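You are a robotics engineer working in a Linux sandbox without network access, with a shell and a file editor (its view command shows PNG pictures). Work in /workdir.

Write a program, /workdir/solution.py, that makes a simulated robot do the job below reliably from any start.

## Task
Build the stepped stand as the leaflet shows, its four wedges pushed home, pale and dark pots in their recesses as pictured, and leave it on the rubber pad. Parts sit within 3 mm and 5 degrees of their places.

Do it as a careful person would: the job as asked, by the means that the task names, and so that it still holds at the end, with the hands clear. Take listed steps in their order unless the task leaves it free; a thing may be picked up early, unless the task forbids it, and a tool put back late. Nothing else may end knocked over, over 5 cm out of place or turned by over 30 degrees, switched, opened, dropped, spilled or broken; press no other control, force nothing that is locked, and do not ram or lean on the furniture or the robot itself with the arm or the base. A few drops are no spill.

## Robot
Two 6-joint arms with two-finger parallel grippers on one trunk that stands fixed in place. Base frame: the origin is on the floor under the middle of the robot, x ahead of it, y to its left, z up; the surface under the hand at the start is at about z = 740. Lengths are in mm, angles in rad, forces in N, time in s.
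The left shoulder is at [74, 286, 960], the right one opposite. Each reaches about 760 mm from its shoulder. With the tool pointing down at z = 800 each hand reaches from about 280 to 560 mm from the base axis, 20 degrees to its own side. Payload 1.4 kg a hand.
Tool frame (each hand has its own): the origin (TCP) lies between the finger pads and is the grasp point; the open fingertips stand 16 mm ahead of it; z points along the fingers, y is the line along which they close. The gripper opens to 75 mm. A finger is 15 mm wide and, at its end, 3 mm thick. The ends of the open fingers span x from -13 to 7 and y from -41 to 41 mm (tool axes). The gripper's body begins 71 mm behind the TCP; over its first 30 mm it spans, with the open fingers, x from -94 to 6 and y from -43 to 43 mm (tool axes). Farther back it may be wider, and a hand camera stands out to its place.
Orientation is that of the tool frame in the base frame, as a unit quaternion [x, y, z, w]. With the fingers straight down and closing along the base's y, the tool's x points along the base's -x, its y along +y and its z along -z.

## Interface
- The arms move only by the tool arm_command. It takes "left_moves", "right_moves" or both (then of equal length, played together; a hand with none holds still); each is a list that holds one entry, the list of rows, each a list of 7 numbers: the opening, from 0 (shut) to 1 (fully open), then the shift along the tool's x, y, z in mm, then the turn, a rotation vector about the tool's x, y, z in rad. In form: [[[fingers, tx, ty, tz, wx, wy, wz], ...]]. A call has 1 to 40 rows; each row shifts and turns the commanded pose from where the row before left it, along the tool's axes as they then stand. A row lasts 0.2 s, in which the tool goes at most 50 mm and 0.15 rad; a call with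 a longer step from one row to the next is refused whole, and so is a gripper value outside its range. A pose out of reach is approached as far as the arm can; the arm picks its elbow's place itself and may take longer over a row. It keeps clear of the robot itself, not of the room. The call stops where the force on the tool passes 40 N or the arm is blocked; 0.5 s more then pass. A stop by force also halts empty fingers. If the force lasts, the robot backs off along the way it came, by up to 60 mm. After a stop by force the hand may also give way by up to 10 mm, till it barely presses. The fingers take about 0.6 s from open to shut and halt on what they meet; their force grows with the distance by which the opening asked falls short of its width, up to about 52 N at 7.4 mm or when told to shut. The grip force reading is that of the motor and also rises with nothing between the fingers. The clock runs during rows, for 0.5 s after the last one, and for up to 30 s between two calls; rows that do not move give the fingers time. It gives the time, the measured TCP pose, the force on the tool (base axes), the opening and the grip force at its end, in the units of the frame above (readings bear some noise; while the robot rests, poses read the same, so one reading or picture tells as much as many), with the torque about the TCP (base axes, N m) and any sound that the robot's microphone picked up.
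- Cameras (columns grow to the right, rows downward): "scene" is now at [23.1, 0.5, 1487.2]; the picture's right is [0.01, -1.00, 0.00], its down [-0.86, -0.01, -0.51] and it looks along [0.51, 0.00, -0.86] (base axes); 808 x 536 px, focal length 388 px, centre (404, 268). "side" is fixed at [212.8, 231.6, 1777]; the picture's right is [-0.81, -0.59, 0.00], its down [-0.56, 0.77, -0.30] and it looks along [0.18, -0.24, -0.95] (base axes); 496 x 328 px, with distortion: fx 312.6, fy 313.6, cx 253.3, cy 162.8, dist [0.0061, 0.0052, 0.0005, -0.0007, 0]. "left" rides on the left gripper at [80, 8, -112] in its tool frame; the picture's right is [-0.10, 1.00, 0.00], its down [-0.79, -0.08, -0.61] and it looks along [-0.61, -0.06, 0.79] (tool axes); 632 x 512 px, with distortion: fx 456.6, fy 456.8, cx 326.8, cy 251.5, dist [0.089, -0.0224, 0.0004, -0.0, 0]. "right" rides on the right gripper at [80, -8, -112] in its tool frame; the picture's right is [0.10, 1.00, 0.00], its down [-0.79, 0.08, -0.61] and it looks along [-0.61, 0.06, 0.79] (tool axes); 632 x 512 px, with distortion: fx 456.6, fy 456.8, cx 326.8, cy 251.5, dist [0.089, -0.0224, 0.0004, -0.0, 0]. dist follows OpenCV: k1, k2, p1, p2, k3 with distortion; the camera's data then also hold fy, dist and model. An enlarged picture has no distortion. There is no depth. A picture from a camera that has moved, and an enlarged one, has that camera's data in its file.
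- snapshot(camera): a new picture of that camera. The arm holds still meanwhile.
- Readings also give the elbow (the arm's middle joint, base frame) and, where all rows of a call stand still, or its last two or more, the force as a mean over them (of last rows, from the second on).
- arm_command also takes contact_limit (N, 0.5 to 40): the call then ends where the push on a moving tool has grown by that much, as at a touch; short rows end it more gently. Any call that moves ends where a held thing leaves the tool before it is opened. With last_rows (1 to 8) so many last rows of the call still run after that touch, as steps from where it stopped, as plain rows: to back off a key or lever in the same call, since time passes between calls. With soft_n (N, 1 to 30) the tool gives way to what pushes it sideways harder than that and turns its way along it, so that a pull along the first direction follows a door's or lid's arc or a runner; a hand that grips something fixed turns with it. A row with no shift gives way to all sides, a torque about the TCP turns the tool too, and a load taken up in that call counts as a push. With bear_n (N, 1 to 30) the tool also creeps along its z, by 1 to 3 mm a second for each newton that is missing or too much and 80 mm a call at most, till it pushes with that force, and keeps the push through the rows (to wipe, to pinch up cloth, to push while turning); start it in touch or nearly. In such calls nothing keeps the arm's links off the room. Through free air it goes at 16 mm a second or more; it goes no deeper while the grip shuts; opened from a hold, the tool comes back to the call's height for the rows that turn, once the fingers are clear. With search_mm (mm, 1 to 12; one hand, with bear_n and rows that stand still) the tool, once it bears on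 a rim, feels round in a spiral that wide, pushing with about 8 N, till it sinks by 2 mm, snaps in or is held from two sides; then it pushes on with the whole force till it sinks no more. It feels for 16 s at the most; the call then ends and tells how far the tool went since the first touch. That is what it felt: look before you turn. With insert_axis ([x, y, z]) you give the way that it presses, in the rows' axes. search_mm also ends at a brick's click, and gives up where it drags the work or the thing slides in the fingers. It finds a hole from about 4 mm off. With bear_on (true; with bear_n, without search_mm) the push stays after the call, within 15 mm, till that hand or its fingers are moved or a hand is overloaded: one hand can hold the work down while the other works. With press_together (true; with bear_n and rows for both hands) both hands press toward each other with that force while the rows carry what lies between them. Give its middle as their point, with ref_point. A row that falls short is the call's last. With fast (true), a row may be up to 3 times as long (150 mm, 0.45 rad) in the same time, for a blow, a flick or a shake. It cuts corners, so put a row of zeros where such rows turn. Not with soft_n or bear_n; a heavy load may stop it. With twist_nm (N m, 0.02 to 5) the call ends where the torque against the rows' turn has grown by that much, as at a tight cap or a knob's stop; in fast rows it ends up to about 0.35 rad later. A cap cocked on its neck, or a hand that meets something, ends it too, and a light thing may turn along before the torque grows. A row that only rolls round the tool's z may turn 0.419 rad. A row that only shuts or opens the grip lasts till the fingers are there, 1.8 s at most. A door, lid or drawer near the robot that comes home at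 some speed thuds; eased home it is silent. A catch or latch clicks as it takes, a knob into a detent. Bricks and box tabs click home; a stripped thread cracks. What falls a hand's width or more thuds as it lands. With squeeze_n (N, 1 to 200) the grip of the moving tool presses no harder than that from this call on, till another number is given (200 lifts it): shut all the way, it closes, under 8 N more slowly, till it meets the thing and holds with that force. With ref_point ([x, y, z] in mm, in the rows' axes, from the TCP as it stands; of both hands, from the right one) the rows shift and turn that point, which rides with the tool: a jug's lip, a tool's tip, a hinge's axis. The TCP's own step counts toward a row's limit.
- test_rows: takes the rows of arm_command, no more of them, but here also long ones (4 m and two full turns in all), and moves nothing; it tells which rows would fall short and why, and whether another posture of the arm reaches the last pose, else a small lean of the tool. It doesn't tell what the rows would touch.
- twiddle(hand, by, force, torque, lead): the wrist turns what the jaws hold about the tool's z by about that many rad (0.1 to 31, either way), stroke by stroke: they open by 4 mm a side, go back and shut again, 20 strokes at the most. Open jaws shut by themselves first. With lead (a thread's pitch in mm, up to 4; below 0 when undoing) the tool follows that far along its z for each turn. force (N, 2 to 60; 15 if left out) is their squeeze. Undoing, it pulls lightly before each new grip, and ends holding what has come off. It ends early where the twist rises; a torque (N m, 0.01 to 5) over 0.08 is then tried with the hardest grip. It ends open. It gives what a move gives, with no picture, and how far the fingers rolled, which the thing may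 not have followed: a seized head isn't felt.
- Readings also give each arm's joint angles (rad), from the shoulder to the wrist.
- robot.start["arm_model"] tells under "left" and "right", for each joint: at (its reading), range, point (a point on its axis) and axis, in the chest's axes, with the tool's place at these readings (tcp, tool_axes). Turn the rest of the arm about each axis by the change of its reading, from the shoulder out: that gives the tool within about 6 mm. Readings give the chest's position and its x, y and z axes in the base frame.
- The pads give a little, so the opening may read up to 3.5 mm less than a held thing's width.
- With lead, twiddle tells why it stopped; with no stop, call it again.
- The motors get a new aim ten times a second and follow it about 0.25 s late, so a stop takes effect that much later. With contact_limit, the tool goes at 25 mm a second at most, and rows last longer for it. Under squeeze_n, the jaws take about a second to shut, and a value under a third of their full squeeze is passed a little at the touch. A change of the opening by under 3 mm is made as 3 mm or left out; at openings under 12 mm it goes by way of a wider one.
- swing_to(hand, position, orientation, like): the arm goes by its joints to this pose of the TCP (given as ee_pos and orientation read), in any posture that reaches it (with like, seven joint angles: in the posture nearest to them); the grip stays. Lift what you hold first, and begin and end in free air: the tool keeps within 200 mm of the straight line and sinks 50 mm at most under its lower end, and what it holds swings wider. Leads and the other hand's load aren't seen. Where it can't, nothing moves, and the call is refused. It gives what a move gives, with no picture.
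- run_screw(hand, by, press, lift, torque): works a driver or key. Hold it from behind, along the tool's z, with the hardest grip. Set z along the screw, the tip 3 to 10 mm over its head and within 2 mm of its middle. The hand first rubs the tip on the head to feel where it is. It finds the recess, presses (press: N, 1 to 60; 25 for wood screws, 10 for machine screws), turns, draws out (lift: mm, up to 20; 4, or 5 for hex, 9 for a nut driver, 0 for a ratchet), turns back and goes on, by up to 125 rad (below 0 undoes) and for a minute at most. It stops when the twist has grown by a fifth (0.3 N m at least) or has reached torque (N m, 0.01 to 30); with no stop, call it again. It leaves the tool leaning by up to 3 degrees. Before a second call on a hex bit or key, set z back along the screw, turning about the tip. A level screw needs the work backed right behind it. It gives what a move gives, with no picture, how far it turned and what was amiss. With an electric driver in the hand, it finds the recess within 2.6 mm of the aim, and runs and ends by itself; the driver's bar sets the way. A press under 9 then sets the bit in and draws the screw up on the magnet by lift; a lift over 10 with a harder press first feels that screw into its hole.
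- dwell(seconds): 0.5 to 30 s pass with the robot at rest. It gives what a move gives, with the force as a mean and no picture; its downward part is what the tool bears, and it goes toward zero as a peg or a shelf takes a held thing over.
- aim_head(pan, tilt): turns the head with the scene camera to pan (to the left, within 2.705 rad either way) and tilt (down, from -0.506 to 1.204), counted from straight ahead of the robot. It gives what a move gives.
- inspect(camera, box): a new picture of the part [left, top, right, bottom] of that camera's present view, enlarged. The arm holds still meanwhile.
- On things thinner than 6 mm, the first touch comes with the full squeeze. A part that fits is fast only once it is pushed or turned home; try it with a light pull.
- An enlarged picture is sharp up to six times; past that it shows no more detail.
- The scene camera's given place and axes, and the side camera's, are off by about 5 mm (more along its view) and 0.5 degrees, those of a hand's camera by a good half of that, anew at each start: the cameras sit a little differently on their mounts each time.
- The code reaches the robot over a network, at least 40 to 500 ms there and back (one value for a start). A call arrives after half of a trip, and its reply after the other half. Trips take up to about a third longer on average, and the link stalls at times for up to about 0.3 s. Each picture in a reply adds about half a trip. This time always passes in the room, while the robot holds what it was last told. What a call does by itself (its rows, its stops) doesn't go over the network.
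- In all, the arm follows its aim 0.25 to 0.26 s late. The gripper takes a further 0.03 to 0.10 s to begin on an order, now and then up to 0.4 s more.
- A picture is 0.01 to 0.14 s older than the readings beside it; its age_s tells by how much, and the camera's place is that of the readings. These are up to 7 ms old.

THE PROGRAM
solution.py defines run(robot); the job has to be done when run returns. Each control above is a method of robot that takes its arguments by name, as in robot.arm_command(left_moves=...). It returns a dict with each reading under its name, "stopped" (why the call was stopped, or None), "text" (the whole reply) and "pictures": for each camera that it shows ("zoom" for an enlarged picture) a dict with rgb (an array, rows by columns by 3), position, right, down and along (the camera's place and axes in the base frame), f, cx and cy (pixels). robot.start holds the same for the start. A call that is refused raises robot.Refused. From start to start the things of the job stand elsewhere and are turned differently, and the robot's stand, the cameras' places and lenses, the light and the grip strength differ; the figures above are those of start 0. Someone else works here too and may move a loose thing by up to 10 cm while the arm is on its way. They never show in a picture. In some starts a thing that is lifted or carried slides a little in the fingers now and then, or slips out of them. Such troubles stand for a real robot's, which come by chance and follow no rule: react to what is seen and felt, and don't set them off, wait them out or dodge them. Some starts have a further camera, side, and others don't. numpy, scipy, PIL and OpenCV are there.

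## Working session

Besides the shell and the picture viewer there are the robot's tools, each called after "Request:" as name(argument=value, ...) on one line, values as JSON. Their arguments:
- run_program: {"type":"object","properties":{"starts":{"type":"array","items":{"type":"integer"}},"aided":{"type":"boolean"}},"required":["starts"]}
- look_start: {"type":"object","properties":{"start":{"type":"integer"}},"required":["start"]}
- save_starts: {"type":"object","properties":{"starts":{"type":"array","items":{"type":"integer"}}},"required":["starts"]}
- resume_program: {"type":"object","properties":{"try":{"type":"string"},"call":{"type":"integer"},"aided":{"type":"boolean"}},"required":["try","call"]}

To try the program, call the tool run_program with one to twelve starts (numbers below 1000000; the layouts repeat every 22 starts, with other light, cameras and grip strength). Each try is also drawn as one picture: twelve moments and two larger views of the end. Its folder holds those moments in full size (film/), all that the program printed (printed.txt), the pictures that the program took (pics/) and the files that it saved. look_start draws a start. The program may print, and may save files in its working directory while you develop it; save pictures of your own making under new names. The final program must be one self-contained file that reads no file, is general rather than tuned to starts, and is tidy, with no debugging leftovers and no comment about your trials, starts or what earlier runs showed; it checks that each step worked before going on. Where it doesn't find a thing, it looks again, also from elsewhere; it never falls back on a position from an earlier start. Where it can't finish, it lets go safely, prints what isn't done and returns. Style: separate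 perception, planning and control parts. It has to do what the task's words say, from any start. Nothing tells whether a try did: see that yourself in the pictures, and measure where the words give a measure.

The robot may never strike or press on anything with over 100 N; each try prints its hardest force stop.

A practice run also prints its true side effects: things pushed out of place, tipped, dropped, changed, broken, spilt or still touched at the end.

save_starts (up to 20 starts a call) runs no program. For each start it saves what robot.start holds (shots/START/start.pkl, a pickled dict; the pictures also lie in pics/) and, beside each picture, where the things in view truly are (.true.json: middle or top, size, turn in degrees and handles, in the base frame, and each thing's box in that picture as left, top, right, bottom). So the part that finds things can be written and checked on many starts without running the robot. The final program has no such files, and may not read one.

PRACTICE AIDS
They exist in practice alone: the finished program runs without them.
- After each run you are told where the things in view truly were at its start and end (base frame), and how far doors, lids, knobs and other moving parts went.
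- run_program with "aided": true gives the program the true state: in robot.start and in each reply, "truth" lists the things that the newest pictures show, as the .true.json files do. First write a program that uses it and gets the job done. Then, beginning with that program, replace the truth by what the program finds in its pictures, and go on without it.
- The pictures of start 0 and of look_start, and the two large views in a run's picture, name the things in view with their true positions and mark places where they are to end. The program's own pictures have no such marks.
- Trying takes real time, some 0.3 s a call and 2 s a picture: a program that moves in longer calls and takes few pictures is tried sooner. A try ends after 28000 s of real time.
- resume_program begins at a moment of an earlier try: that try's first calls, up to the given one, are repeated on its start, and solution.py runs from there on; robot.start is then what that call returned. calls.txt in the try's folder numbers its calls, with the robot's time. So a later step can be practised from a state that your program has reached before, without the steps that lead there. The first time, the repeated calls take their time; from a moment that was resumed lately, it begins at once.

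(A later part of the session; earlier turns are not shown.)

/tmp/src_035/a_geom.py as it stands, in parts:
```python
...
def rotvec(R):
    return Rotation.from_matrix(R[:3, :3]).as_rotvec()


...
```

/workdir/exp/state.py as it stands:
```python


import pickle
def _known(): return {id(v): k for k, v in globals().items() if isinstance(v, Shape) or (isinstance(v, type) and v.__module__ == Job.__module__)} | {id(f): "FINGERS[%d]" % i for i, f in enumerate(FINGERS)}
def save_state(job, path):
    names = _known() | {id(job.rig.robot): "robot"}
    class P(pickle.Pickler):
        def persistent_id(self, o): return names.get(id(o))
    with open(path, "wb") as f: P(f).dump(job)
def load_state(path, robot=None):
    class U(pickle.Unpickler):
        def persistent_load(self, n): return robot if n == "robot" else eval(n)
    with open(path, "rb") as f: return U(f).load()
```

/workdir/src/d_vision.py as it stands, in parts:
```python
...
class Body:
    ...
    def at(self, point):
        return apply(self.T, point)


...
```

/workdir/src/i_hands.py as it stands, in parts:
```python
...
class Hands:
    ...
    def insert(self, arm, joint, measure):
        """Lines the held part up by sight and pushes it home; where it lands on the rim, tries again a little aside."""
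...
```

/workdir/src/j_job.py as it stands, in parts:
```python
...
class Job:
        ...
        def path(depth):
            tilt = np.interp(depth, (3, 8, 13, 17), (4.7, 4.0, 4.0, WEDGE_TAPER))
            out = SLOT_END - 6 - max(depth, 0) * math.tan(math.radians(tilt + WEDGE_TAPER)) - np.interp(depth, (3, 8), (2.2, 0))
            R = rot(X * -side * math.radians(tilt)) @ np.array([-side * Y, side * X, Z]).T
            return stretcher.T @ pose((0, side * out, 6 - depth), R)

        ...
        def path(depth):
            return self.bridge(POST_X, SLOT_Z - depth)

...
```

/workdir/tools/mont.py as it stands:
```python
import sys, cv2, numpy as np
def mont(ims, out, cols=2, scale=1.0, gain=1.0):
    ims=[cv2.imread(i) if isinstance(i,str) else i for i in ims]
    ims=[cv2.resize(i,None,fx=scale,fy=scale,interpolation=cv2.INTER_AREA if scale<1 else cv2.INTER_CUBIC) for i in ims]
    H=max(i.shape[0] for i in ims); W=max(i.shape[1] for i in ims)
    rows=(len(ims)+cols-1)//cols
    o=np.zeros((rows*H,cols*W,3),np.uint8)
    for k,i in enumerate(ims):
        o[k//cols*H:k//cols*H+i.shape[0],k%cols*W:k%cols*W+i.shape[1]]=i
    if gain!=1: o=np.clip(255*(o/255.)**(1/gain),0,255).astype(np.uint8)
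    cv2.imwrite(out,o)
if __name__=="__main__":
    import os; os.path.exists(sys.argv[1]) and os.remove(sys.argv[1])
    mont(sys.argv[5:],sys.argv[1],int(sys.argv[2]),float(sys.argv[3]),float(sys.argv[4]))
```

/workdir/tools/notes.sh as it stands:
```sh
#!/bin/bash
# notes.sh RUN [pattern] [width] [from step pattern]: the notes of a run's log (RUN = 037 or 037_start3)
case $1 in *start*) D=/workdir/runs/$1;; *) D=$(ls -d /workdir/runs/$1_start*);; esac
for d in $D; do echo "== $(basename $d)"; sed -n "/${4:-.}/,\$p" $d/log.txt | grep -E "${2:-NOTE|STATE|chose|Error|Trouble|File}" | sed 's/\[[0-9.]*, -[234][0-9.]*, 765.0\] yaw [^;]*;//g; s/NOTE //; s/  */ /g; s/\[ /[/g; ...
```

Request:
run_program(starts=[1,2,3,4,7,8,9,10,11,12], aided=true)

```text
start 1: the program ran to its end; ended at 543 s after 323 calls; force stops 0; side effects: none; picture: runs/038_start1/film.png
truly, at the start (base frame, mm): rubber pad top [415.0, -50.0, 744.0], turned -90.0 degrees; stepped side board middle [400.0, -229.0, 847.0], turned 0.0 degrees; stepped side board middle [400.0, -281.0, 847.0], turned 0.0 degrees; tenoned stretcher middle [571.0, 219.0, 746.0], turned -87.0 degrees; tenoned stretcher middle [628.0, 194.0, 746.0], turned -89.0 degrees; wedge middle [570.0, -309.0, 765.0], turned 0.0 degrees; wedge middle [570.0, -343.0, 765.0], turned 0.0 degrees; wedge middle [570.0, -377.0, 765.0], turned 0.0 degrees; wedge middle [570.0, -411.0, 765.0], turned 0.0 degrees; step shelf middle [313.0, 216.0, 745.0], turned -94.0 degrees; pale little pot middle [297.0, -336.0, 768.0], turned -102.0 degrees; dark little pot middle [330.0, -440.0, 768.0], turned -151.0 degrees; step shelf middle [403.0, 212.0, 745.0], turned -90.0 degrees; dark little pot middle [424.0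, -422.0, 768.0], turned 95.0 degrees; pale little pot middle [587.0, -215.0, 768.0], turned -46.0 degrees; step shelf middle [500.0, 237.0, 745.0], turned -92.0 degrees
truly, at the end (base frame, mm): rubber pad top [415.0, -50.0, 744.0], turned -90.0 degrees; stepped side board middle [405.0, -152.0, 847.0], turned 1.0 degrees; stepped side board middle [402.0, 21.0, 846.0], turned 0.0 degrees; tenoned stretcher middle [463.0, -66.0, 772.0], turned -89.0 degrees; tenoned stretcher middle [339.0, -68.0, 772.0], turned -89.0 degrees; wedge middle [341.0, -167.0, 777.0], turned 90.0 degrees; wedge middle [570.0, -343.0, 765.0], turned 0.0 degrees; wedge middle [570.0, -377.0, 765.0], turned 0.0 degrees; wedge middle [570.0, -411.0, 765.0], turned 0.0 degrees; step shelf middle [313.0, 216.0, 745.0], turned -94.0 degrees; pale little pot middle [297.0, -336.0, 768.0], turned -102.0 degrees; dark little pot middle [330.0, -440.0, 768.0], turned -151.0 degrees; step shelf middle [403.0, 212.0, 745.0], turned -90.0 degrees; dark little pot middle [424.0, -422.0, 768.0], turned 95.0 degrees; pale little pot middle [587.0, -215.0, 768.0], turned -46.0 degrees; step shelf middle [500.0, 237.0, 745.0], turned -92.0 degrees
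322 step 11 <run_path>.Trouble: the wedge can't be brought to its place

start 2: the program ran to its end; ended at 1472 s after 956 calls; force stops 0; side effects: none; picture: runs/038_start2/film.png
truly, at the start (base frame, mm): rubber pad top [415.0, -50.0, 744.0], turned -90.0 degrees; stepped side board middle [399.0, -229.0, 847.0], turned 0.0 degrees; stepped side board middle [399.0, -281.0, 847.0], turned 0.0 degrees; tenoned stretcher middle [574.0, 221.0, 746.0], turned -88.0 degrees; tenoned stretcher middle [629.0, 215.0, 746.0], turned -90.0 degrees; wedge middle [570.0, -309.0, 765.0], turned 0.0 degrees; wedge middle [570.0, -343.0, 765.0], turned 0.0 degrees; wedge middle [570.0, -411.0, 765.0], turned 0.0 degrees; step shelf middle [305.0, 221.0, 745.0], turned -93.0 degrees; pale little pot middle [590.0, -215.0, 768.0], turned -18.0 degrees; dark little pot middle [302.0, -388.0, 768.0], turned -105.0 degrees; step shelf middle [407.0, 222.0, 745.0], turned -94.0 degrees; dark little pot middle [380.0, -382.0, 768.0], turned -25.0 degrees; pale little pot middle [413.0, -465.0, 768.0], turned 93.0 degrees; step shelf middle [491.0, 212.0, 745.0], turned -90.0 degrees; pale little pot middle [472.0, -375.0, 768.0], turned 95.0 degrees
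truly, at the end (base frame, mm): rubber pad top [415.0, -50.0, 744.0], turned -90.0 degrees; stepped side board middle [408.0, -158.0, 847.0], turned 0.0 degrees; stepped side board middle [409.0, 14.0, 846.0], turned 0.0 degrees; tenoned stretcher middle [469.0, -73.0, 772.0], turned -90.0 degrees; tenoned stretcher middle [344.0, -72.0, 772.0], turned -90.0 degrees; wedge middle [344.0, -172.0, 778.0], turned 89.0 degrees; wedge middle [468.0, -172.0, 777.0], turned -90.0 degrees; wedge middle [469.0, 27.0, 780.0], turned -90.0 degrees; step shelf middle [334.0, -71.0, 807.0], turned -90.0 degrees; pale little pot middle [395.0, -111.0, 867.0], turned -90.0 degrees; dark little pot middle [396.0, -32.0, 867.0], turned 0.0 degrees; step shelf middle [396.0, -72.0, 839.0], turned -90.0 degrees; dark little pot middle [334.0, -110.0, 835.0], turned 0.0 degrees; pale little pot middle [460.0, -32.0, 899.0], turned 179.0 degrees; step shelf middle [459.0, -73.0, 871.0], turned -90.0 degrees; pale little pot middle [335.0, -31.0, 835.0], turned 90.0 degrees

start 3: the program ran to its end; ended at 705 s after 496 calls; force stops 0; side effects: stand wedge is still touched; picture: runs/038_start3/film.png
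truly, at the start (base frame, mm): rubber pad top [315.0, -100.0, 744.0], turned -90.0 degrees; stepped side board middle [300.0, -279.0, 847.0], turned 0.0 degrees; stepped side board middle [300.0, -331.0, 847.0], turned 0.0 degrees; tenoned stretcher middle [468.0, 171.0, 746.0], turned -89.0 degrees; tenoned stretcher middle [570.0, 92.0, 746.0], turned -90.0 degrees; wedge middle [470.0, -359.0, 765.0], turned 0.0 degrees; wedge middle [470.0, -393.0, 765.0], turned 0.0 degrees; wedge middle [470.0, -427.0, 765.0], turned 0.0 degrees; wedge middle [470.0, -461.0, 765.0], turned 0.0 degrees; step shelf middle [210.0, 168.0, 745.0], turned -89.0 degrees; pale little pot middle [278.0, -419.0, 768.0], turned -81.0 degrees; dark little pot middle [204.0, -498.0, 768.0], turned 30.0 degrees; step shelf middle [303.0, 163.0, 745.0], turned -94.0 degrees; dark little pot middle [383.0, -411.0, 768.0], turned 62.0 degrees; pale little pot middle [380.0, -508.0, 768.0], turned 32.0 degrees; step shelf middle [391.0, 162.0, 745.0], turned -90.0 degrees
truly, at the end (base frame, mm): rubber pad top [315.0, -100.0, 744.0], turned -90.0 degrees; stepped side board middle [312.0, -159.0, 864.0], turned 9.0 degrees; stepped side board middle [290.0, 11.0, 865.0], turned 9.0 degrees; tenoned stretcher middle [345.0, -67.0, 780.0], turned -82.0 degrees; tenoned stretcher middle [224.0, -86.0, 804.0], turned -82.0 degrees; wedge middle [239.0, -185.0, 810.0], turned 96.0 degrees; wedge middle [212.0, 14.0, 816.0], turned -86.0 degrees; wedge middle [470.0, -427.0, 765.0], turned 0.0 degrees; wedge middle [470.0, -461.0, 765.0], turned 0.0 degrees; step shelf middle [210.0, 168.0, 745.0], turned -89.0 degrees; pale little pot middle [278.0, -419.0, 768.0], turned -81.0 degrees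; dark little pot middle [204.0, -498.0, 768.0], turned 30.0 degrees; step shelf middle [303.0, 163.0, 745.0], turned -94.0 degrees; dark little pot middle [383.0, -411.0, 768.0], turned 62.0 degrees; pale little pot middle [380.0, -508.0, 768.0], turned 32.0 degrees; step shelf middle [392.0, 168.0, 745.0], turned -91.0 degrees
495 step 11 <run_path>.Trouble: the wedge can't be made out in the hand

start 4: the program ran to its end; ended at 2181 s after 1484 calls; force stops 0; side effects: stand sign is still touched; picture: runs/038_start4/film.png
truly, at the start (base frame, mm): rubber pad top [415.0, 0.0, 744.0], turned -90.0 degrees; stepped side board middle [399.0, -179.0, 847.0], turned 0.0 degrees; stepped side board middle [399.0, -231.0, 847.0], turned 0.0 degrees; tenoned stretcher middle [576.0, 254.0, 746.0], turned -89.0 degrees; tenoned stretcher middle [626.0, 274.0, 746.0], turned -90.0 degrees; wedge middle [570.0, -259.0, 765.0], turned 0.0 degrees; wedge middle [570.0, -293.0, 765.0], turned 0.0 degrees; wedge middle [570.0, -327.0, 765.0], turned 0.0 degrees; wedge middle [570.0, -361.0, 765.0], turned 0.0 degrees; step shelf middle [313.0, 268.0, 745.0], turned -90.0 degrees; pale little pot middle [377.0, -361.0, 768.0], turned 75.0 degrees; dark little pot middle [287.0, -316.0, 768.0], turned 53.0 degrees; step shelf middle [409.0, 265.0, 745.0], turned -93.0 degrees; dark little pot middle [582.0, -157.0, 768.0], turned -27.0 degrees; pale little pot middle [710.0, -237.0, 768.0], turned -124.0 degrees; step shelf middle [498.0, 277.0, 745.0], turned -89.0 degrees
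truly, at the end (base frame, mm): rubber pad top [415.0, 0.0, 744.0], turned -90.0 degrees; stepped side board middle [403.0, -105.0, 847.0], turned 0.0 degrees; stepped side board middle [404.0, 66.0, 847.0], turned 0.0 degrees; tenoned stretcher middle [464.0, -19.0, 772.0], turned -90.0 degrees; tenoned stretcher middle [340.0, -18.0, 772.0], turned -90.0 degrees; wedge middle [339.0, -118.0, 777.0], turned 89.0 degrees; wedge middle [463.0, -119.0, 778.0], turned -90.0 degrees; wedge middle [464.0, 81.0, 779.0], turned -90.0 degrees; step shelf middle [329.0, -19.0, 807.0], turned -90.0 degrees; pale little pot middle [377.0, -361.0, 768.0], turned 75.0 degrees; dark little pot middle [287.0, -316.0, 768.0], turned 53.0 degrees; step shelf middle [391.0, -19.0, 839.0], turned -90.0 degrees; dark little pot middle [582.0, -157.0, 768.0], turned -27.0 degrees; pale little pot middle [710.0, -237.0, 768.0], turned -124.0 degrees; step shelf middle [452.0, -20.0, 871.0], turned -90.0 degrees; pale little pot middle [496.0, -376.0, 768.0], turned -40.0 degrees
1483 step 17 <run_path>.Trouble: the sign can't be made out in the hand

start 7: the program ran to its end; ended at 1293 s after 880 calls; force stops 0; side effects: stand pot is still touched; picture: runs/038_start7/film.png
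truly, at the start (base frame, mm): rubber pad top [415.0, 0.0, 744.0], turned -90.0 degrees; stepped side board middle [399.0, -179.0, 847.0], turned 0.0 degrees; stepped side board middle [399.0, -231.0, 847.0], turned 0.0 degrees; tenoned stretcher middle [567.0, 265.0, 746.0], turned -90.0 degrees; tenoned stretcher middle [621.0, 272.0, 746.0], turned -93.0 degrees; wedge middle [570.0, -259.0, 765.0], turned 0.0 degrees; wedge middle [570.0, -293.0, 765.0], turned 0.0 degrees; wedge middle [570.0, -327.0, 765.0], turned 0.0 degrees; wedge middle [570.0, -361.0, 765.0], turned 0.0 degrees; step shelf middle [315.0, 262.0, 745.0], turned -90.0 degrees; pale little pot middle [307.0, -285.0, 768.0], turned -104.0 degrees; dark little pot middle [319.0, -389.0, 768.0], turned -15.0 degrees; step shelf middle [403.0, 262.0, 745.0], turned -90.0 degrees; dark little pot middle [389.0, -309.0, 768.0], turned -79.0 degrees; pale little pot middle [571.0, -187.0, 768.0], turned 27.0 degrees; step shelf middle [485.0, 274.0, 745.0], turned -94.0 degrees
truly, at the end (base frame, mm): rubber pad top [415.0, 0.0, 744.0], turned -90.0 degrees; stepped side board middle [406.0, -105.0, 846.0], turned 1.0 degrees; stepped side board middle [402.0, 67.0, 846.0], turned 1.0 degrees; tenoned stretcher middle [463.0, -17.0, 772.0], turned -89.0 degrees; tenoned stretcher middle [339.0, -21.0, 772.0], turned -89.0 degrees; wedge middle [342.0, -120.0, 777.0], turned 91.0 degrees; wedge middle [337.0, 80.0, 779.0], turned -88.0 degrees; wedge middle [465.0, -117.0, 779.0], turned -89.0 degrees; wedge middle [461.0, 82.0, 778.0], turned -88.0 degrees; step shelf middle [329.0, -20.0, 807.0], turned -89.0 degrees; pale little pot middle [393.0, -58.0, 874.0], turned -90.0 degrees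; dark little pot middle [319.0, -389.0, 768.0], turned -15.0 degrees; step shelf middle [391.0, -19.0, 839.0], turned -89.0 degrees; dark little pot middle [389.0, 22.0, 867.0], turned -89.0 degrees; pale little pot middle [328.0, 21.0, 835.0], turned 1.0 degrees; step shelf middle [453.0, -17.0, 871.0], turned -89.0 degrees
879 step 22 <run_path>.Trouble: the pot can't be made out in the hand

start 8: the program ran to its end; ended at 1686 s after 1107 calls; force stops 0; side effects: none; picture: runs/038_start8/film.png
truly, at the start (base frame, mm): rubber pad top [415.0, 0.0, 744.0], turned -90.0 degrees; stepped side board middle [399.0, -179.0, 847.0], turned 0.0 degrees; stepped side board middle [399.0, -231.0, 847.0], turned 0.0 degrees; tenoned stretcher middle [569.0, 252.0, 746.0], turned -88.0 degrees; tenoned stretcher middle [629.0, 254.0, 746.0], turned -90.0 degrees; wedge middle [570.0, -259.0, 765.0], turned 0.0 degrees; wedge middle [570.0, -293.0, 765.0], turned 0.0 degrees; wedge middle [570.0, -327.0, 765.0], turned 0.0 degrees; wedge middle [570.0, -361.0, 765.0], turned 0.0 degrees; step shelf middle [314.0, 260.0, 745.0], turned -90.0 degrees; pale little pot middle [323.0, -298.0, 768.0], turned 44.0 degrees; dark little pot middle [317.0, -396.0, 768.0], turned -92.0 degrees; step shelf middle [414.0, 266.0, 745.0], turned -90.0 degrees; dark little pot middle [429.0, -301.0, 768.0], turned -67.0 degrees; pale little pot middle [394.0, -383.0, 768.0], turned -77.0 degrees; step shelf middle [498.0, 261.0, 745.0], turned -88.0 degrees
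truly, at the end (base frame, mm): rubber pad top [415.0, 0.0, 744.0], turned -90.0 degrees; stepped side board middle [405.0, -106.0, 846.0], turned 0.0 degrees; stepped side board middle [403.0, 65.0, 846.0], turned 0.0 degrees; tenoned stretcher middle [464.0, -20.0, 772.0], turned -90.0 degrees; tenoned stretcher middle [339.0, -21.0, 772.0], turned -90.0 degrees; wedge middle [340.0, -121.0, 778.0], turned 89.0 degrees; wedge middle [339.0, 79.0, 777.0], turned -89.0 degrees; wedge middle [464.0, -120.0, 778.0], turned -89.0 degrees; wedge middle [463.0, 80.0, 779.0], turned -89.0 degrees; step shelf middle [329.0, -21.0, 807.0], turned -89.0 degrees; pale little pot middle [329.0, 18.0, 835.0], turned 91.0 degrees; dark little pot middle [453.0, -59.0, 899.0], turned 1.0 degrees; step shelf middle [391.0, -20.0, 839.0], turned -89.0 degrees; dark little pot middle [330.0, -62.0, 835.0], turned -89.0 degrees; pale little pot middle [453.0, 19.0, 899.0], turned 1.0 degrees; step shelf middle [453.0, -20.0, 871.0], turned -89.0 degrees

start 9: the program ran to its end; ended at 1521 s after 848 calls; force stops 0; side effects: stand shelf is still touched; picture: runs/038_start9/film.png
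truly, at the start (base frame, mm): rubber pad top [365.0, -50.0, 744.0], turned -90.0 degrees; stepped side board middle [350.0, -229.0, 847.0], turned 0.0 degrees; stepped side board middle [350.0, -281.0, 847.0], turned 0.0 degrees; tenoned stretcher middle [518.0, 220.0, 746.0], turned -89.0 degrees; tenoned stretcher middle [587.0, 159.0, 746.0], turned -87.0 degrees; wedge middle [520.0, -309.0, 765.0], turned 0.0 degrees; wedge middle [520.0, -343.0, 765.0], turned 0.0 degrees; wedge middle [520.0, -377.0, 765.0], turned 0.0 degrees; wedge middle [520.0, -411.0, 765.0], turned 0.0 degrees; step shelf middle [277.0, 212.0, 745.0], turned -90.0 degrees; pale little pot middle [331.0, -331.0, 768.0], turned -9.0 degrees; dark little pot middle [239.0, -341.0, 768.0], turned -83.0 degrees; step shelf middle [358.0, 210.0, 745.0], turned -87.0 degrees; dark little pot middle [587.0, -359.0, 768.0], turned -89.0 degrees; pale little pot middle [408.0, -434.0, 768.0], turned 117.0 degrees; step shelf middle [442.0, 223.0, 745.0], turned -89.0 degrees
truly, at the end (base frame, mm): stepped side board middle [357.0, -156.0, 847.0], turned 1.0 degrees; stepped side board middle [352.0, 14.0, 847.0], turned 1.0 degrees; tenoned stretcher middle [414.0, -70.0, 772.0], turned -89.0 degrees; tenoned stretcher middle [290.0, -73.0, 772.0], turned -89.0 degrees; wedge middle [292.0, -173.0, 780.0], turned 90.0 degrees; wedge middle [288.0, 27.0, 777.0], turned -88.0 degrees; wedge middle [417.0, -170.0, 780.0], turned -90.0 degrees; wedge middle [412.0, 30.0, 780.0], turned -87.0 degrees; step shelf middle [280.0, -73.0, 807.0], turned -88.0 degrees; pale little pot middle [331.0, -331.0, 768.0], turned -9.0 degrees; dark little pot middle [239.0, -341.0, 768.0], turned -83.0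 degrees; step shelf middle [342.0, -71.0, 839.0], turned -88.0 degrees; dark little pot middle [587.0, -359.0, 768.0], turned -89.0 degrees; pale little pot middle [408.0, -434.0, 768.0], turned 117.0 degrees; step shelf middle [401.0, -68.0, 885.0], turned -89.0 degrees; pale little pot middle [562.0, -254.0, 768.0], turned -58.0 degrees
847 step 16 <run_path>.Trouble: a place is out of reach

start 10: the program ran to its end; ended at 1806 s after 1116 calls; force stops 0; side effects: none; picture: runs/038_start10/film.png
truly, at the start (base frame, mm): rubber pad top [415.0, -50.0, 744.0], turned -90.0 degrees; stepped side board middle [400.0, -229.0, 847.0], turned 0.0 degrees; stepped side board middle [400.0, -281.0, 847.0], turned 0.0 degrees; tenoned stretcher middle [557.0, 102.0, 746.0], turned 89.0 degrees; tenoned stretcher middle [651.0, 254.0, 746.0], turned -87.0 degrees; wedge middle [570.0, -309.0, 765.0], turned 0.0 degrees; wedge middle [570.0, -343.0, 765.0], turned 0.0 degrees; wedge middle [570.0, -377.0, 765.0], turned 0.0 degrees; step shelf middle [323.0, 210.0, 745.0], turned -87.0 degrees; pale little pot middle [313.0, -376.0, 768.0], turned 46.0 degrees; dark little pot middle [307.0, -465.0, 768.0], turned -101.0 degrees; step shelf middle [413.0, 210.0, 745.0], turned -88.0 degrees; dark little pot middle [702.0, -420.0, 768.0], turned 166.0 degrees; pale little pot middle [395.0, -427.0, 768.0], turned -107.0 degrees; step shelf middle [494.0, 232.0, 745.0], turned -90.0 degrees; pale little pot middle [485.0, -377.0, 768.0], turned 68.0 degrees
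truly, at the end (base frame, mm): rubber pad top [415.0, -50.0, 744.0], turned -90.0 degrees; stepped side board middle [405.0, -152.0, 846.0], turned 1.0 degrees; stepped side board middle [403.0, 20.0, 846.0], turned 1.0 degrees; tenoned stretcher middle [463.0, -65.0, 772.0], turned 91.0 degrees; tenoned stretcher middle [340.0, -67.0, 772.0], turned -89.0 degrees; wedge middle [341.0, -168.0, 778.0], turned 90.0 degrees; wedge middle [465.0, -165.0, 779.0], turned -89.0 degrees; wedge middle [462.0, 34.0, 777.0], turned -88.0 degrees; step shelf middle [391.0, -66.0, 839.0], turned -89.0 degrees; pale little pot middle [391.0, -106.0, 867.0], turned 91.0 degrees; dark little pot middle [391.0, -26.0, 867.0], turned 0.0 degrees; step shelf middle [454.0, -65.0, 871.0], turned -89.0 degrees; dark little pot middle [329.0, -106.0, 835.0], turned -179.0 degrees; pale little pot middle [452.0, -25.0, 899.0], turned 1.0 degrees; step shelf middle [329.0, -67.0, 807.0], turned -89.0 degrees; pale little pot middle [328.0, -26.0, 835.0], turned 91.0 degrees

start 11: the program ran to its end; ended at 1609 s after 966 calls; force stops 0; side effects: stand pot is still touched; picture: runs/038_start11/film.png
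truly, at the start (base frame, mm): rubber pad top [415.0, 0.0, 744.0], turned -90.0 degrees; stepped side board middle [399.0, -179.0, 847.0], turned 0.0 degrees; stepped side board middle [399.0, -231.0, 847.0], turned 0.0 degrees; tenoned stretcher middle [570.0, 251.0, 746.0], turned -90.0 degrees; tenoned stretcher middle [641.0, 313.0, 746.0], turned -93.0 degrees; wedge middle [570.0, -259.0, 765.0], turned 0.0 degrees; wedge middle [570.0, -293.0, 765.0], turned 0.0 degrees; wedge middle [570.0, -327.0, 765.0], turned 0.0 degrees; wedge middle [570.0, -361.0, 765.0], turned 0.0 degrees; step shelf middle [307.0, 271.0, 745.0], turned -85.0 degrees; pale little pot middle [295.0, -314.0, 768.0], turned -76.0 degrees; dark little pot middle [285.0, -396.0, 768.0], turned -140.0 degrees; step shelf middle [403.0, 262.0, 745.0], turned -90.0 degrees; dark little pot middle [401.0, -377.0, 768.0], turned 66.0 degrees; pale little pot middle [721.0, -379.0, 768.0], turned -23.0 degrees; step shelf middle [497.0, 269.0, 745.0], turned -85.0 degrees
truly, at the end (base frame, mm): rubber pad top [415.0, 0.0, 744.0], turned -90.0 degrees; stepped side board middle [407.0, -104.0, 846.0], turned 2.0 degrees; stepped side board middle [403.0, 67.0, 846.0], turned 2.0 degrees; tenoned stretcher middle [464.0, -16.0, 772.0], turned -88.0 degrees; tenoned stretcher middle [341.0, -21.0, 772.0], turned -88.0 degrees; wedge middle [344.0, -121.0, 780.0], turned 90.0 degrees; wedge middle [338.0, 80.0, 779.0], turned -87.0 degrees; wedge middle [468.0, -116.0, 779.0], turned -87.0 degrees; wedge middle [461.0, 83.0, 778.0], turned -87.0 degrees; step shelf middle [330.0, -21.0, 807.0], turned -88.0 degrees; pale little pot middle [329.0, 20.0, 835.0], turned 2.0 degrees; dark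 little pot middle [285.0, -396.0, 768.0], turned -140.0 degrees; step shelf middle [454.0, -17.0, 871.0], turned -88.0 degrees; dark little pot middle [401.0, -377.0, 768.0], turned 66.0 degrees; pale little pot middle [721.0, -379.0, 768.0], turned -23.0 degrees; step shelf middle [392.0, -19.0, 839.0], turned -88.0 degrees
965 step 20 <run_path>.Trouble: the pot can't be made out in the hand

start 12: the program ran to its end; ended at 1377 s after 914 calls; force stops 0; side effects: stand shelf is still touched; picture: runs/038_start12/film.png
truly, at the start (base frame, mm): rubber pad top [415.0, -50.0, 744.0], turned -90.0 degrees; stepped side board middle [400.0, -229.0, 847.0], turned 0.0 degrees; stepped side board middle [400.0, -281.0, 847.0], turned 0.0 degrees; tenoned stretcher middle [573.0, 209.0, 746.0], turned -93.0 degrees; tenoned stretcher middle [629.0, 215.0, 746.0], turned -90.0 degrees; wedge middle [570.0, -309.0, 765.0], turned 0.0 degrees; wedge middle [570.0, -343.0, 765.0], turned 0.0 degrees; wedge middle [570.0, -377.0, 765.0], turned 0.0 degrees; wedge middle [570.0, -411.0, 765.0], turned 0.0 degrees; step shelf middle [311.0, 222.0, 745.0], turned -87.0 degrees; pale little pot middle [380.0, -372.0, 768.0], turned -85.0 degrees; dark little pot middle [294.0, -399.0, 768.0], turned -113.0 degrees; step shelf middle [410.0, 225.0, 745.0], turned -91.0 degrees; dark little pot middle [567.0, -462.0, 768.0], turned -108.0 degrees; pale little pot middle [475.0, -443.0, 768.0], turned -167.0 degrees; step shelf middle [491.0, 212.0, 745.0], turned -90.0 degrees
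truly, at the end (base frame, mm): rubber pad top [415.0, -50.0, 744.0], turned -90.0 degrees; stepped side board middle [412.0, -154.0, 847.0], turned 1.0 degrees; stepped side board middle [408.0, 16.0, 847.0], turned 1.0 degrees; tenoned stretcher middle [469.0, -68.0, 772.0], turned -89.0 degrees; tenoned stretcher middle [345.0, -70.0, 772.0], turned -89.0 degrees; wedge middle [347.0, -170.0, 778.0], turned 91.0 degrees; wedge middle [344.0, 30.0, 778.0], turned -88.0 degrees; wedge middle [471.0, -167.0, 778.0], turned -89.0 degrees; wedge middle [468.0, 32.0, 777.0], turned -88.0 degrees; step shelf middle [397.0, -69.0, 839.0], turned -89.0 degrees; pale little pot middle [380.0, -372.0, 768.0], turned -85.0 degrees; dark little pot middle [294.0, -399.0, 768.0], turned -113.0 degrees; step shelf middle [461.0, -69.0, 877.0], turned -88.0 degrees; dark little pot middle [567.0, -462.0, 768.0], turned -108.0 degrees; pale little pot middle [475.0, -443.0, 768.0], turned -167.0 degrees; step shelf middle [336.0, -70.0, 807.0], turned -89.0 degrees
913 step 16 <run_path>.Trouble: a place is out of reach
```

```bash
cd /workdir && python3 tools/score.py 038 | cut -c1-200; N=80 tools/notes.sh 038 "TROUBLE|NOTE find" 110
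```

```text
038_start1 span 173 str . . | wed 0,-0,-2.5 far far far | she far far far | sig  | pot far far far far
038_start10 span 172 str . . | wed 0,0,-0.5 -0,-1,-2.5 | she . . . | sig  | pot . . . . . .
038_start11 span 171 str . . | wed 1,-1,0.5 -0,0,-0.5 1,1,-0.5 -1,0,-1.5 | she . . . | sig  | pot . far far far
038_start12 span 170 str . . | wed -1,1,-1.5 1,1,-1.5 -1,1,-1.5 1,-0,-2.5 | she . 1,-1,6.0 . | sig  | pot far far far far
038_start2 span 172 str . . | wed 1,0,-2.5 0,-1,0.5 | she . . . | sig  | pot . . . . . .
038_start3 span 171 str -15,1,8.4 far | wed far far far far | she far far far | sig  | pot far far far far
038_start4 span 171 str . . | wed 1,1,-2.5 1,1,-1.5 0,1,-0.5 | she . . . | sig  | pot far far far far far
038_start7 span 172 str . . | wed 0,0,-2.5 -0,1,-0.5 -1,1,-0.5 -0,-0,-1.5 | she . . . | sig  | pot 1,1,6.5 far -2,1,-0.5 .
038_start8 span 171 str . . | wed -1,0,-1.5 1,0,-2.5 -1,-0,-1.5 1,-0,-0.5 | she . . . | sig  | pot . . . .
038_start9 span 170 str . . | wed -1,-0,0.5 1,-0,-2.5 0,-1,0.5 1,-1,0.5 | she . . -3,2,14.0 | sig  | pot far far far far far
== 038_start1
[298 513s] TROUBLE the wedge can't be brought to its place
[304 520s] TROUBLE the wedge can't be brought to its place
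[310 526s] TROUBLE the wedge can't be brought to its place
[316 533s] TROUBLE the wedge can't be brought to its place
[322 540s] TROUBLE the wedge can't be brought to its place
== 038_start10
[112 175s] TROUBLE the stretcher went astray [648.6 272.5 746. ] [0. -0. 3.1] [463, -64, 764] yaw 90.0 tilt 6 
[119 196s] TROUBLE the stretcher went astray [648.6 272.6 746. ] [0. -0. 3.1] [463, -64, 764] yaw 90.0 tilt 6 
[126 216s] TROUBLE the stretcher went astray [648.6 272.6 746. ] [0. -0. 3.1] [463, -64, 764] yaw 90.0 tilt 6 
[268 436s] TROUBLE the left arm has met something
[780 1247s] TROUBLE the sign went astray [587. -29.7 744.9] [-0.2 3.3 0.4] 
[789 1276s] TROUBLE the sign went astray [587.2 -31.8 744.9] [-0.2 3.3 0.1] 
[1092 1765s] TROUBLE the pot can't be made out in the hand
== 038_start11
[878 1479s] TROUBLE the pot went astray [601.9 -183.7 740. ] [0. -0. 34.8] [329, 20, 835] yaw 2.0 tilt 0 z [80
[886 1490s] find pot True [471.3 -312.3 740. ] [0. 0. -6.2]
[922 1548s] TROUBLE the pot can't be made out in the hand
[935 1565s] TROUBLE the pot can't be made out in the hand
[948 1583s] TROUBLE the pot can't be made out in the hand
[965 1605s] TROUBLE the pot can't be made out in the hand
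== 038_start12
[878 1336s] TROUBLE the shelf does not go into its place
[880 1338s] TROUBLE the left arm was stopped: out of reach
[903 1365s] TROUBLE a place is out of reach
[908 1371s] TROUBLE a place is out of reach
[913 1376s] TROUBLE a place is out of reach
== 038_start2
[922 1417s] TROUBLE the pot can't be made out in the hand
== 038_start3
[439 640s] TROUBLE the wedge can't be made out in the hand
[453 656s] TROUBLE the wedge can't be made out in the hand
[467 670s] TROUBLE the wedge can't be made out in the hand
[481 686s] TROUBLE the wedge can't be made out in the hand
[495 702s] TROUBLE the wedge can't be made out in the hand
== 038_start4
[347 552s] TROUBLE the wedge can't be brought to its place
[524 845s] TROUBLE the wedge can't be brought to its place
[858 1369s] TROUBLE the sign does not go into its place
[1007 1564s] TROUBLE the sign does not go into its place
[1216 1834s] TROUBLE the sign does not go into its place
[1340 2000s] TROUBLE the sign does not go into its place
[1483 2178s] TROUBLE the sign can't be made out in the hand
== 038_start7
[819 1226s] TROUBLE the pot can't be made out in the hand
[833 1241s] TROUBLE the pot can't be made out in the hand
[850 1260s] TROUBLE the pot can't be made out in the hand
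[860 1270s] TROUBLE the pot can't be made out in the hand
[879 1290s] TROUBLE the pot can't be made out in the hand
== 038_start8
[775 1181s] TROUBLE the sign went astray [582.6 -0.3 745. ] [-0. -0.2 0. ] 
[861 1312s] TROUBLE the pot can't be made out in the hand
[875 1327s] TROUBLE the pot can't be made out in the hand
[885 1336s] TROUBLE the pot can't be made out in the hand
[895 1345s] TROUBLE the pot can't be made out in the hand
== 038_start9
[478 868s] TROUBLE the wedge can't be brought to its place
[585 1073s] TROUBLE the shelf went astray [430.8 225.9 740. ] [0. -0. 1.7] [277, 213, 745] yaw -90.0 tilt 0 z 
[595 1085s] find shelf True [346.7 212.5 740. ] [0. -0. 3.]
[728 1313s] TROUBLE the shelf went astray [346.7 212.5 740. ] [0. -0. 3.] [280, -73, 807] yaw -88.0 tilt 0 z [
[738 1327s] find shelf True [522.6 213.1 740. ] [0. -0. 3.4]
[832 1499s] TROUBLE a place is out of reach
[837 1507s] TROUBLE a place is out of reach
[842 1513s] TROUBLE a place is out of reach
[847 1519s] TROUBLE a place is out of reach
```

View /workdir/runs/038_start2/film.png

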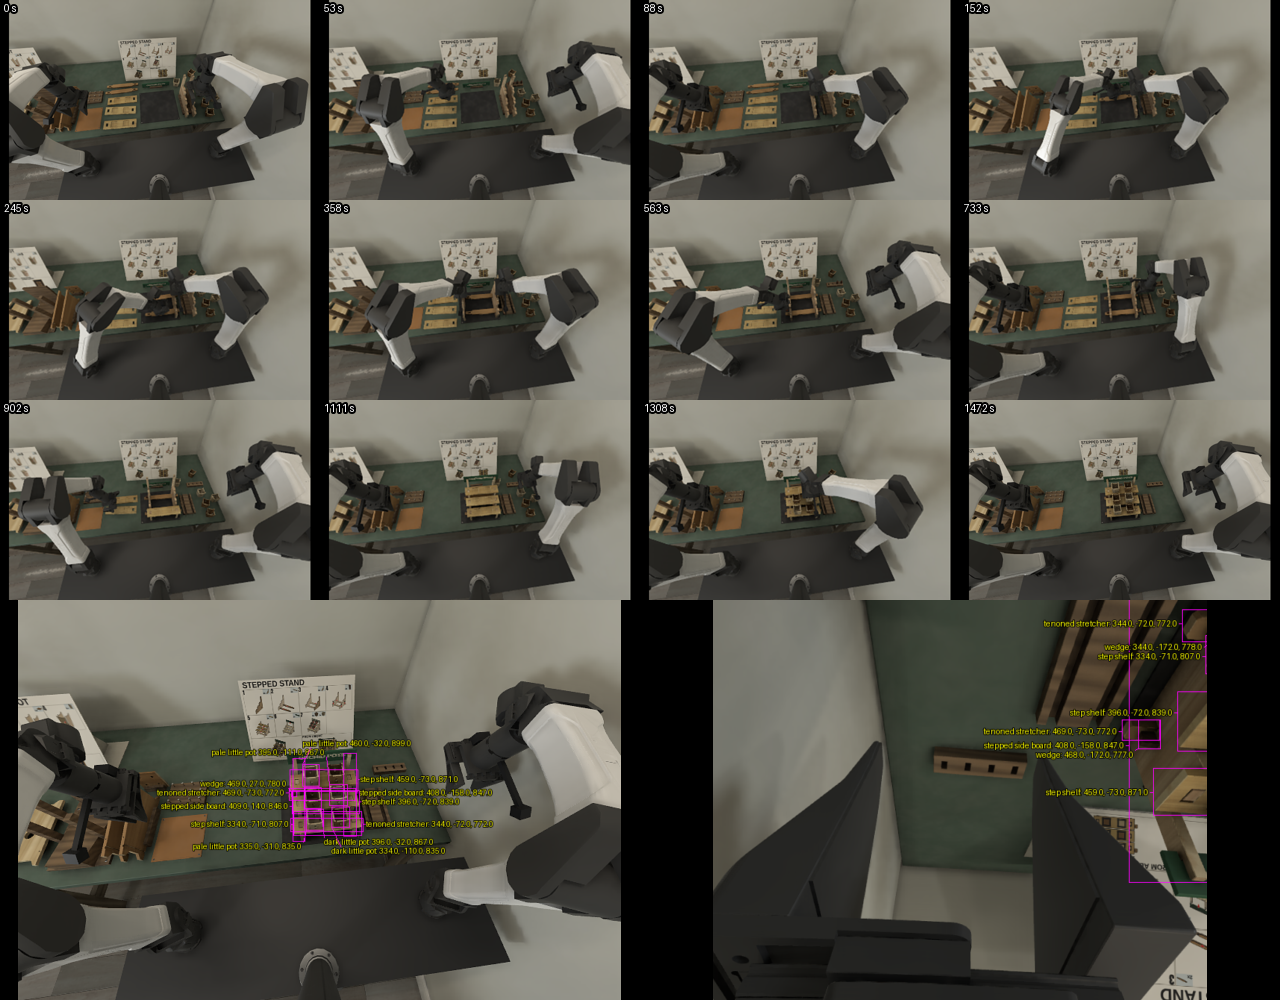

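```bash
cd /workdir && cat runs/038_start2/printed.txt | head; ls runs/038_start2/film | tr '\n' ' '; grep -hoE "(click|thud|crack|sound|heard)[^.]*" runs/038_*/log.txt | sort | uniq -c | head
```

```text
00_0s.png 01_53s.png 02_88s.png 03_152s.png 04_245s.png 05_358s.png 06_563s.png 07_733s.png 08_902s.png 09_1111s.png 10_1308s.png 11_1472s.png 
```

```bash
cd /workdir && N=34 tools/notes.sh 038_start12 "NOTE (driven|line|left|TROU)|STATE|chose" 105 "step 14" | sed 's/\[[0-9]*, [-0-9]*, [0-9]*\] yaw.*//' ; python3 - <<'E'
import sys; sys.path.insert(0,'tools')
from dev import *
for s in (12,9,4,2,8,10):
    d='runs/038_start%d'%s
    st=sorted(glob.glob(d+'/state_*.pkl'),key=lambda p:int(p.split('_')[-1][:-4]))
    job=[j for j in map(load_state,st) if j.done==16][0]
    a,b=job.boards
    print(s,'spans foot/top tab/post',[np.round(np.linalg.norm(a.at(p)-b.at(p)),1) for p in ((-74,0,0),(50,0,0),(-74,0,60),(50,0,125),(93,0,190))],'lean',np.round(np.degrees([rotvec(a.local)[0],rotvec(b.local)[0]]),1))
E
```

```text
== 038_start12
[530 838s] STATE shelf 0 step 14
[531 838s] chose (array([0. , 35. , 1.5]), 'lean 25', 'merit -0.0') 0.0s
[531 838s] chose (array([0. , 35. , 1.5]), 'lean 25', 'merit -0.0') 0.0s
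[531 838s] chose (array([0. , 35. , 1.5]), 'lean 25', 'merit -0.0') 0.0s
[531 838s] chose (array([0. , 35. , 1.5]), 'lean 25', 'merit -0.0') 0.0s
[559 884s] line [0.7 0.4 0. ] -1.21
[568 897s] driven 10.33 
[573 903s] left shelf True [0.5 0.1 -0.7] [0.1 -0.1 -0.2]
[573 903s] STATE shelf 1 step 15
[574 903s] chose (array([0. , 35. , 1.5]), 'lean 25', 'merit -0.0') 0.0s
[574 903s] chose (array([0. , 35. , 1.5]), 'lean 25', 'merit -0.0') 0.0s
[574 903s] chose (array([0. , 35. , 1.5]), 'lean 25', 'merit -0.0') 0.0s
[599 940s] line [0.3 0.9 0. ] -3.34
[602 944s] line [0.2 0.9 0. ] -3.44
[605 948s] line [-0.8 -1.5 0. ] -1.73
[608 953s] line [-0.4 -1.4 0. ] -1.66
[611 957s] line [1.1 1.2 -0. ] 0.30
[614 961s] line [-0.3 2.3 -0. ] 0.22
[620 969s] driven 4.79 
[624 975s] line [0.4 0.7 0. ] -1.07
[627 979s] line [0.5 1. 0. ] -1.82
[630 983s] line [1.3 -0.1 0. ] -2.50
[638 996s] driven 10.49 
[643 1001s] left shelf True [-0.2 -0.6 -0.8] [-0.3 0. -0.2]
[643 1001s] STATE shelf 2 step 16
[644 1001s] chose (array([0. , 35. , 1.5]), 'lean 20', 'merit -0.8') 0.0s
[668 1041s] line [-1.6 0.1 -0. ] 0.99
[675 1051s] driven 4.90 
[682 1061s] line [2.1 -4.7 0. ] -12.54
[685 1065s] line [2.1 -4.5 0. ] -9.92
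[688 1069s] line [2.1 -3.6 0. ] -10.83
[691 1073s] line [2.1 -3.5 0. ] -8.21
[694 1078s] line [2.1 -3.3 0. ] -9.69
12 spans foot/top tab/post [np.float64(171.7), np.float64(171.6), np.float64(171.8), np.float64(171.7), np.float64(171.7)] lean [-0.2 -0.3]
9 spans foot/top tab/post [np.float64(171.5), np.float64(171.7), np.float64(171.3), np.float64(171.2), np.float64(171.0)] lean [-0.4 -0.2]
4 spans foot/top tab/post [np.float64(171.6), np.float64(171.3), np.float64(171.8), np.float64(171.9), np.float64(172.1)] lean [ 0.1 -0.2]
2 spans foot/top tab/post [np.float64(171.6), np.float64(171.4), np.float64(171.8), np.float64(171.8), np.float64(172.0)] lean [-0.1 -0.3]
8 spans foot/top tab/post [np.float64(171.2), np.float64(171.2), np.float64(171.4), np.float64(171.6), np.float64(171.8)] lean [ 0.  -0.2]
10 spans foot/top tab/post [np.float64(172.0), np.float64(171.4), np.float64(172.1), np.float64(171.5), np.float64(171.3)] lean [-0.1 -0.2]
```

```bash
cd /workdir && sed -n '/^\[660 /,/^\[690 /p' runs/038_start12/log.txt | grep -v "took\|> " | sed 's/  */ /g; s/\[ /[/g; s/\[[0-9.]*, -\?[0-9.]*, [0-9.]*\] yaw.*//' | cut -c1-150 | awk '!/fit/ || (++n%2==1)' | head -48
```

```text
(no output)
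```

```bash
cd /workdir && cat > tools/span.sh <<'E'
#!/bin/bash
# span.sh RUN_startN FROM TO [width] [exclude]: the log between two calls (only the fits that were taken)
awk -v a=$2 -v b=$3 '{split(substr($1,2),n," "); c=n[1]+0} c>=a && c<=b { if ($3=="fit") {f[$4]=$0; if ($0 !~ /\| hand/) print} else if ($3=="took") {if (f[$5] ~ /\| hand/) print f[$5], $4} else print }' /workdir/runs/$1/log.txt | grep -vE "${5:-> (route|choose)}" | sed 's/  */ /g; s/\[ /[/g; s/\[[0-9.]*, -\?[0-9.]*, [0-9.]*\] yaw.*//; s/ [0-9]*s\]/]/; s/ [0-9.]*s / /; s/NOTE //; s/\([0-9]\)\. /\1 /g; s/\([0-9]\)\.\]/\1]/g' | cut -c1-${4:-140} | head -${N:-60}
E
chmod +x tools/span.sh; tools/span.sh 038_start12 658 686
```

```text
[658] l 27 at [456.4 -17.5 899.4] miss [-0.7 1 5.2] F [1.7 -2.2 0.3] o 57.00
[659] l 3 at [457 -17.6 903.4] miss [-1.4 1.1 1.3] F [-2.3 2.1 -2.1] o 57.00
[661] fit 325 424/0.77 842/0.82 | hand 363/0.76 d[0.6 -0.5 0.3] [0 -0.1 0.1]; shelf 363/0.76 d[0.1 -0.2 -0.1] [-0.1 0.1 -0 ]; stand 626/0.81
[662] l 4 at [461.9 -18.7 903.2] miss [-0.3 2.3 -3.4] F [-1.3 1.1 -1.1] o 57.00
[663] l 3 at [463.8 -16.2 902.2] miss [-2.2 -0.3 -2.4] F [-1.5 1.3 -1.4] o 57.00
[664] l 3 at [463.8 -15.3 899.7] miss [-2.2 -1.1 0.1] F [-1.7 0.4 -0.9] o 57.00
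[665] l 3 at [461.7 -16.2 898.4] miss [-0.1 -0.3 1.4] F [1 -0.7 -0.7] o 57.00
[666] l 8 at [460.2 -16.7 894.4] miss [1.4 0.3 1.8] F [-0.6 0 -1.1] o 57.00
[668] fit 327 422/0.77 847/0.82 | hand 341/0.77 d[0.5 -0.1 0.2] [-0 -0 0]; shelf 341/0.77 d[0 -0 -0.1] [-0 0 -0]; stand 653/0.80 d[0 0.1 0 ]
[668] line [-1.6 0.1 -0 ] 0.99
[669] l 6 at [461.7 -18.2 893.2] miss [-0.1 1.8 -5.2] F [0.8 -0.8 2 ] o 57.00
[669] drive 0.00 1.45 [0.1 -1.9 -0 ] [0.4 0.4 0.1] [0.8 -0.8 2 ]
[670] l 5 at [461 -17.4 889.8] miss [0.6 1 -0.3] F [0.1 -1.1 1.8] o 57.00
[670] drive 3.00 5.17 [-0.7 -1 -0 ] [-0.1 -0.1 0 ] [0.1 -1.1 1.8]
[671] l 5 at [461.3 -16.5 887.2] miss [0.3 0.1 -1.4] F [1.6 -1.8 3.8] o 57.00
[671] drive 3.00 7.68 [-0.1 -0.1 -0 ] [0.1 0.3 -0.2] [1.6 -1.8 3.8]
[672] l 5 at [461.4 -17.1 886.8] miss [0.3 0.7 -2.8] F [-0.4 1 1.8] o 57.00
[672] drive 3.00 8.11 [-0.2 -0.8 -0 ] [0.1 -0 -0.1] [-0.4 1 1.8]
[673] l 4 at [460.9 -17.1 888.1] miss [0.8 0.7 -0.6] F [-2 0.3 -1.2] o 57.00
[675] fit 329 429/0.78 864/0.82 | hand 350/0.78 d[0.3 0.3 0.1] [0 -0.1 0 ]; shelf 350/0.78 d[0 -0.3 2 ] [-3 -0.1 -0 ]; stand 673/0.80 d[-0 -
[675] driven 4.90 
[676] l 4 at [463.1 -16.7 903.7] miss [-1.6 -0.4 -2.6] F [-1.3 1.3 -0.8] o 57.00
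[677] l 3 at [462.9 -19.1 904 ] miss [-1.3 2.1 -2.9] F [-1 0.3 -0.6] o 57.00
[678] l 3 at [463.3 -20.5 907.1] miss [-1.7 3.4 -6 ] F [-1 1.1 -1 ] o 57.00
[679] l 3 at [464.1 -21.4 909.8] miss [-2.5 4.3 -8.7] F [-1.7 0.3 -1.5] o 57.00
[680] l 8 at [464.2 -21.7 907.3] miss [-2.6 4.6 -10.9] F [0.4 -0.8 -0.5] o 57.00
[682] fit 331 449/0.78 825/0.83 | hand 357/0.77 d[0.3 -0.7 0.5] [0.1 0.1 0.1]; shelf 357/0.77 d[0 0 -0] [0 -0 -0]; stand 603/0.81 d[0.1 -0.1
[682] line [2.1 -4.7 0 ] -12.54
[683] l 8 at [463.8 -20.9 904.2] miss [-2 3.7 -7.8] F [-0.4 -1.7 -0.6] o 57.00
[685] fit 333 448/0.77 833/0.82 | hand 353/0.77 d[-0.3 -0.2 -0.1] [-0 -0.1 -0 ]; shelf 353/0.77 d[-0 -0 -0] [0 0 -0]; stand 615/0.81 d[-0 0.
[685] line [2.1 -4.5 0 ] -9.92
[686] l 8 at [463.6 -20.3 905 ] miss [-1.9 3.3 -8.6] F [-5.7 4 -2.5] o 57.00
```

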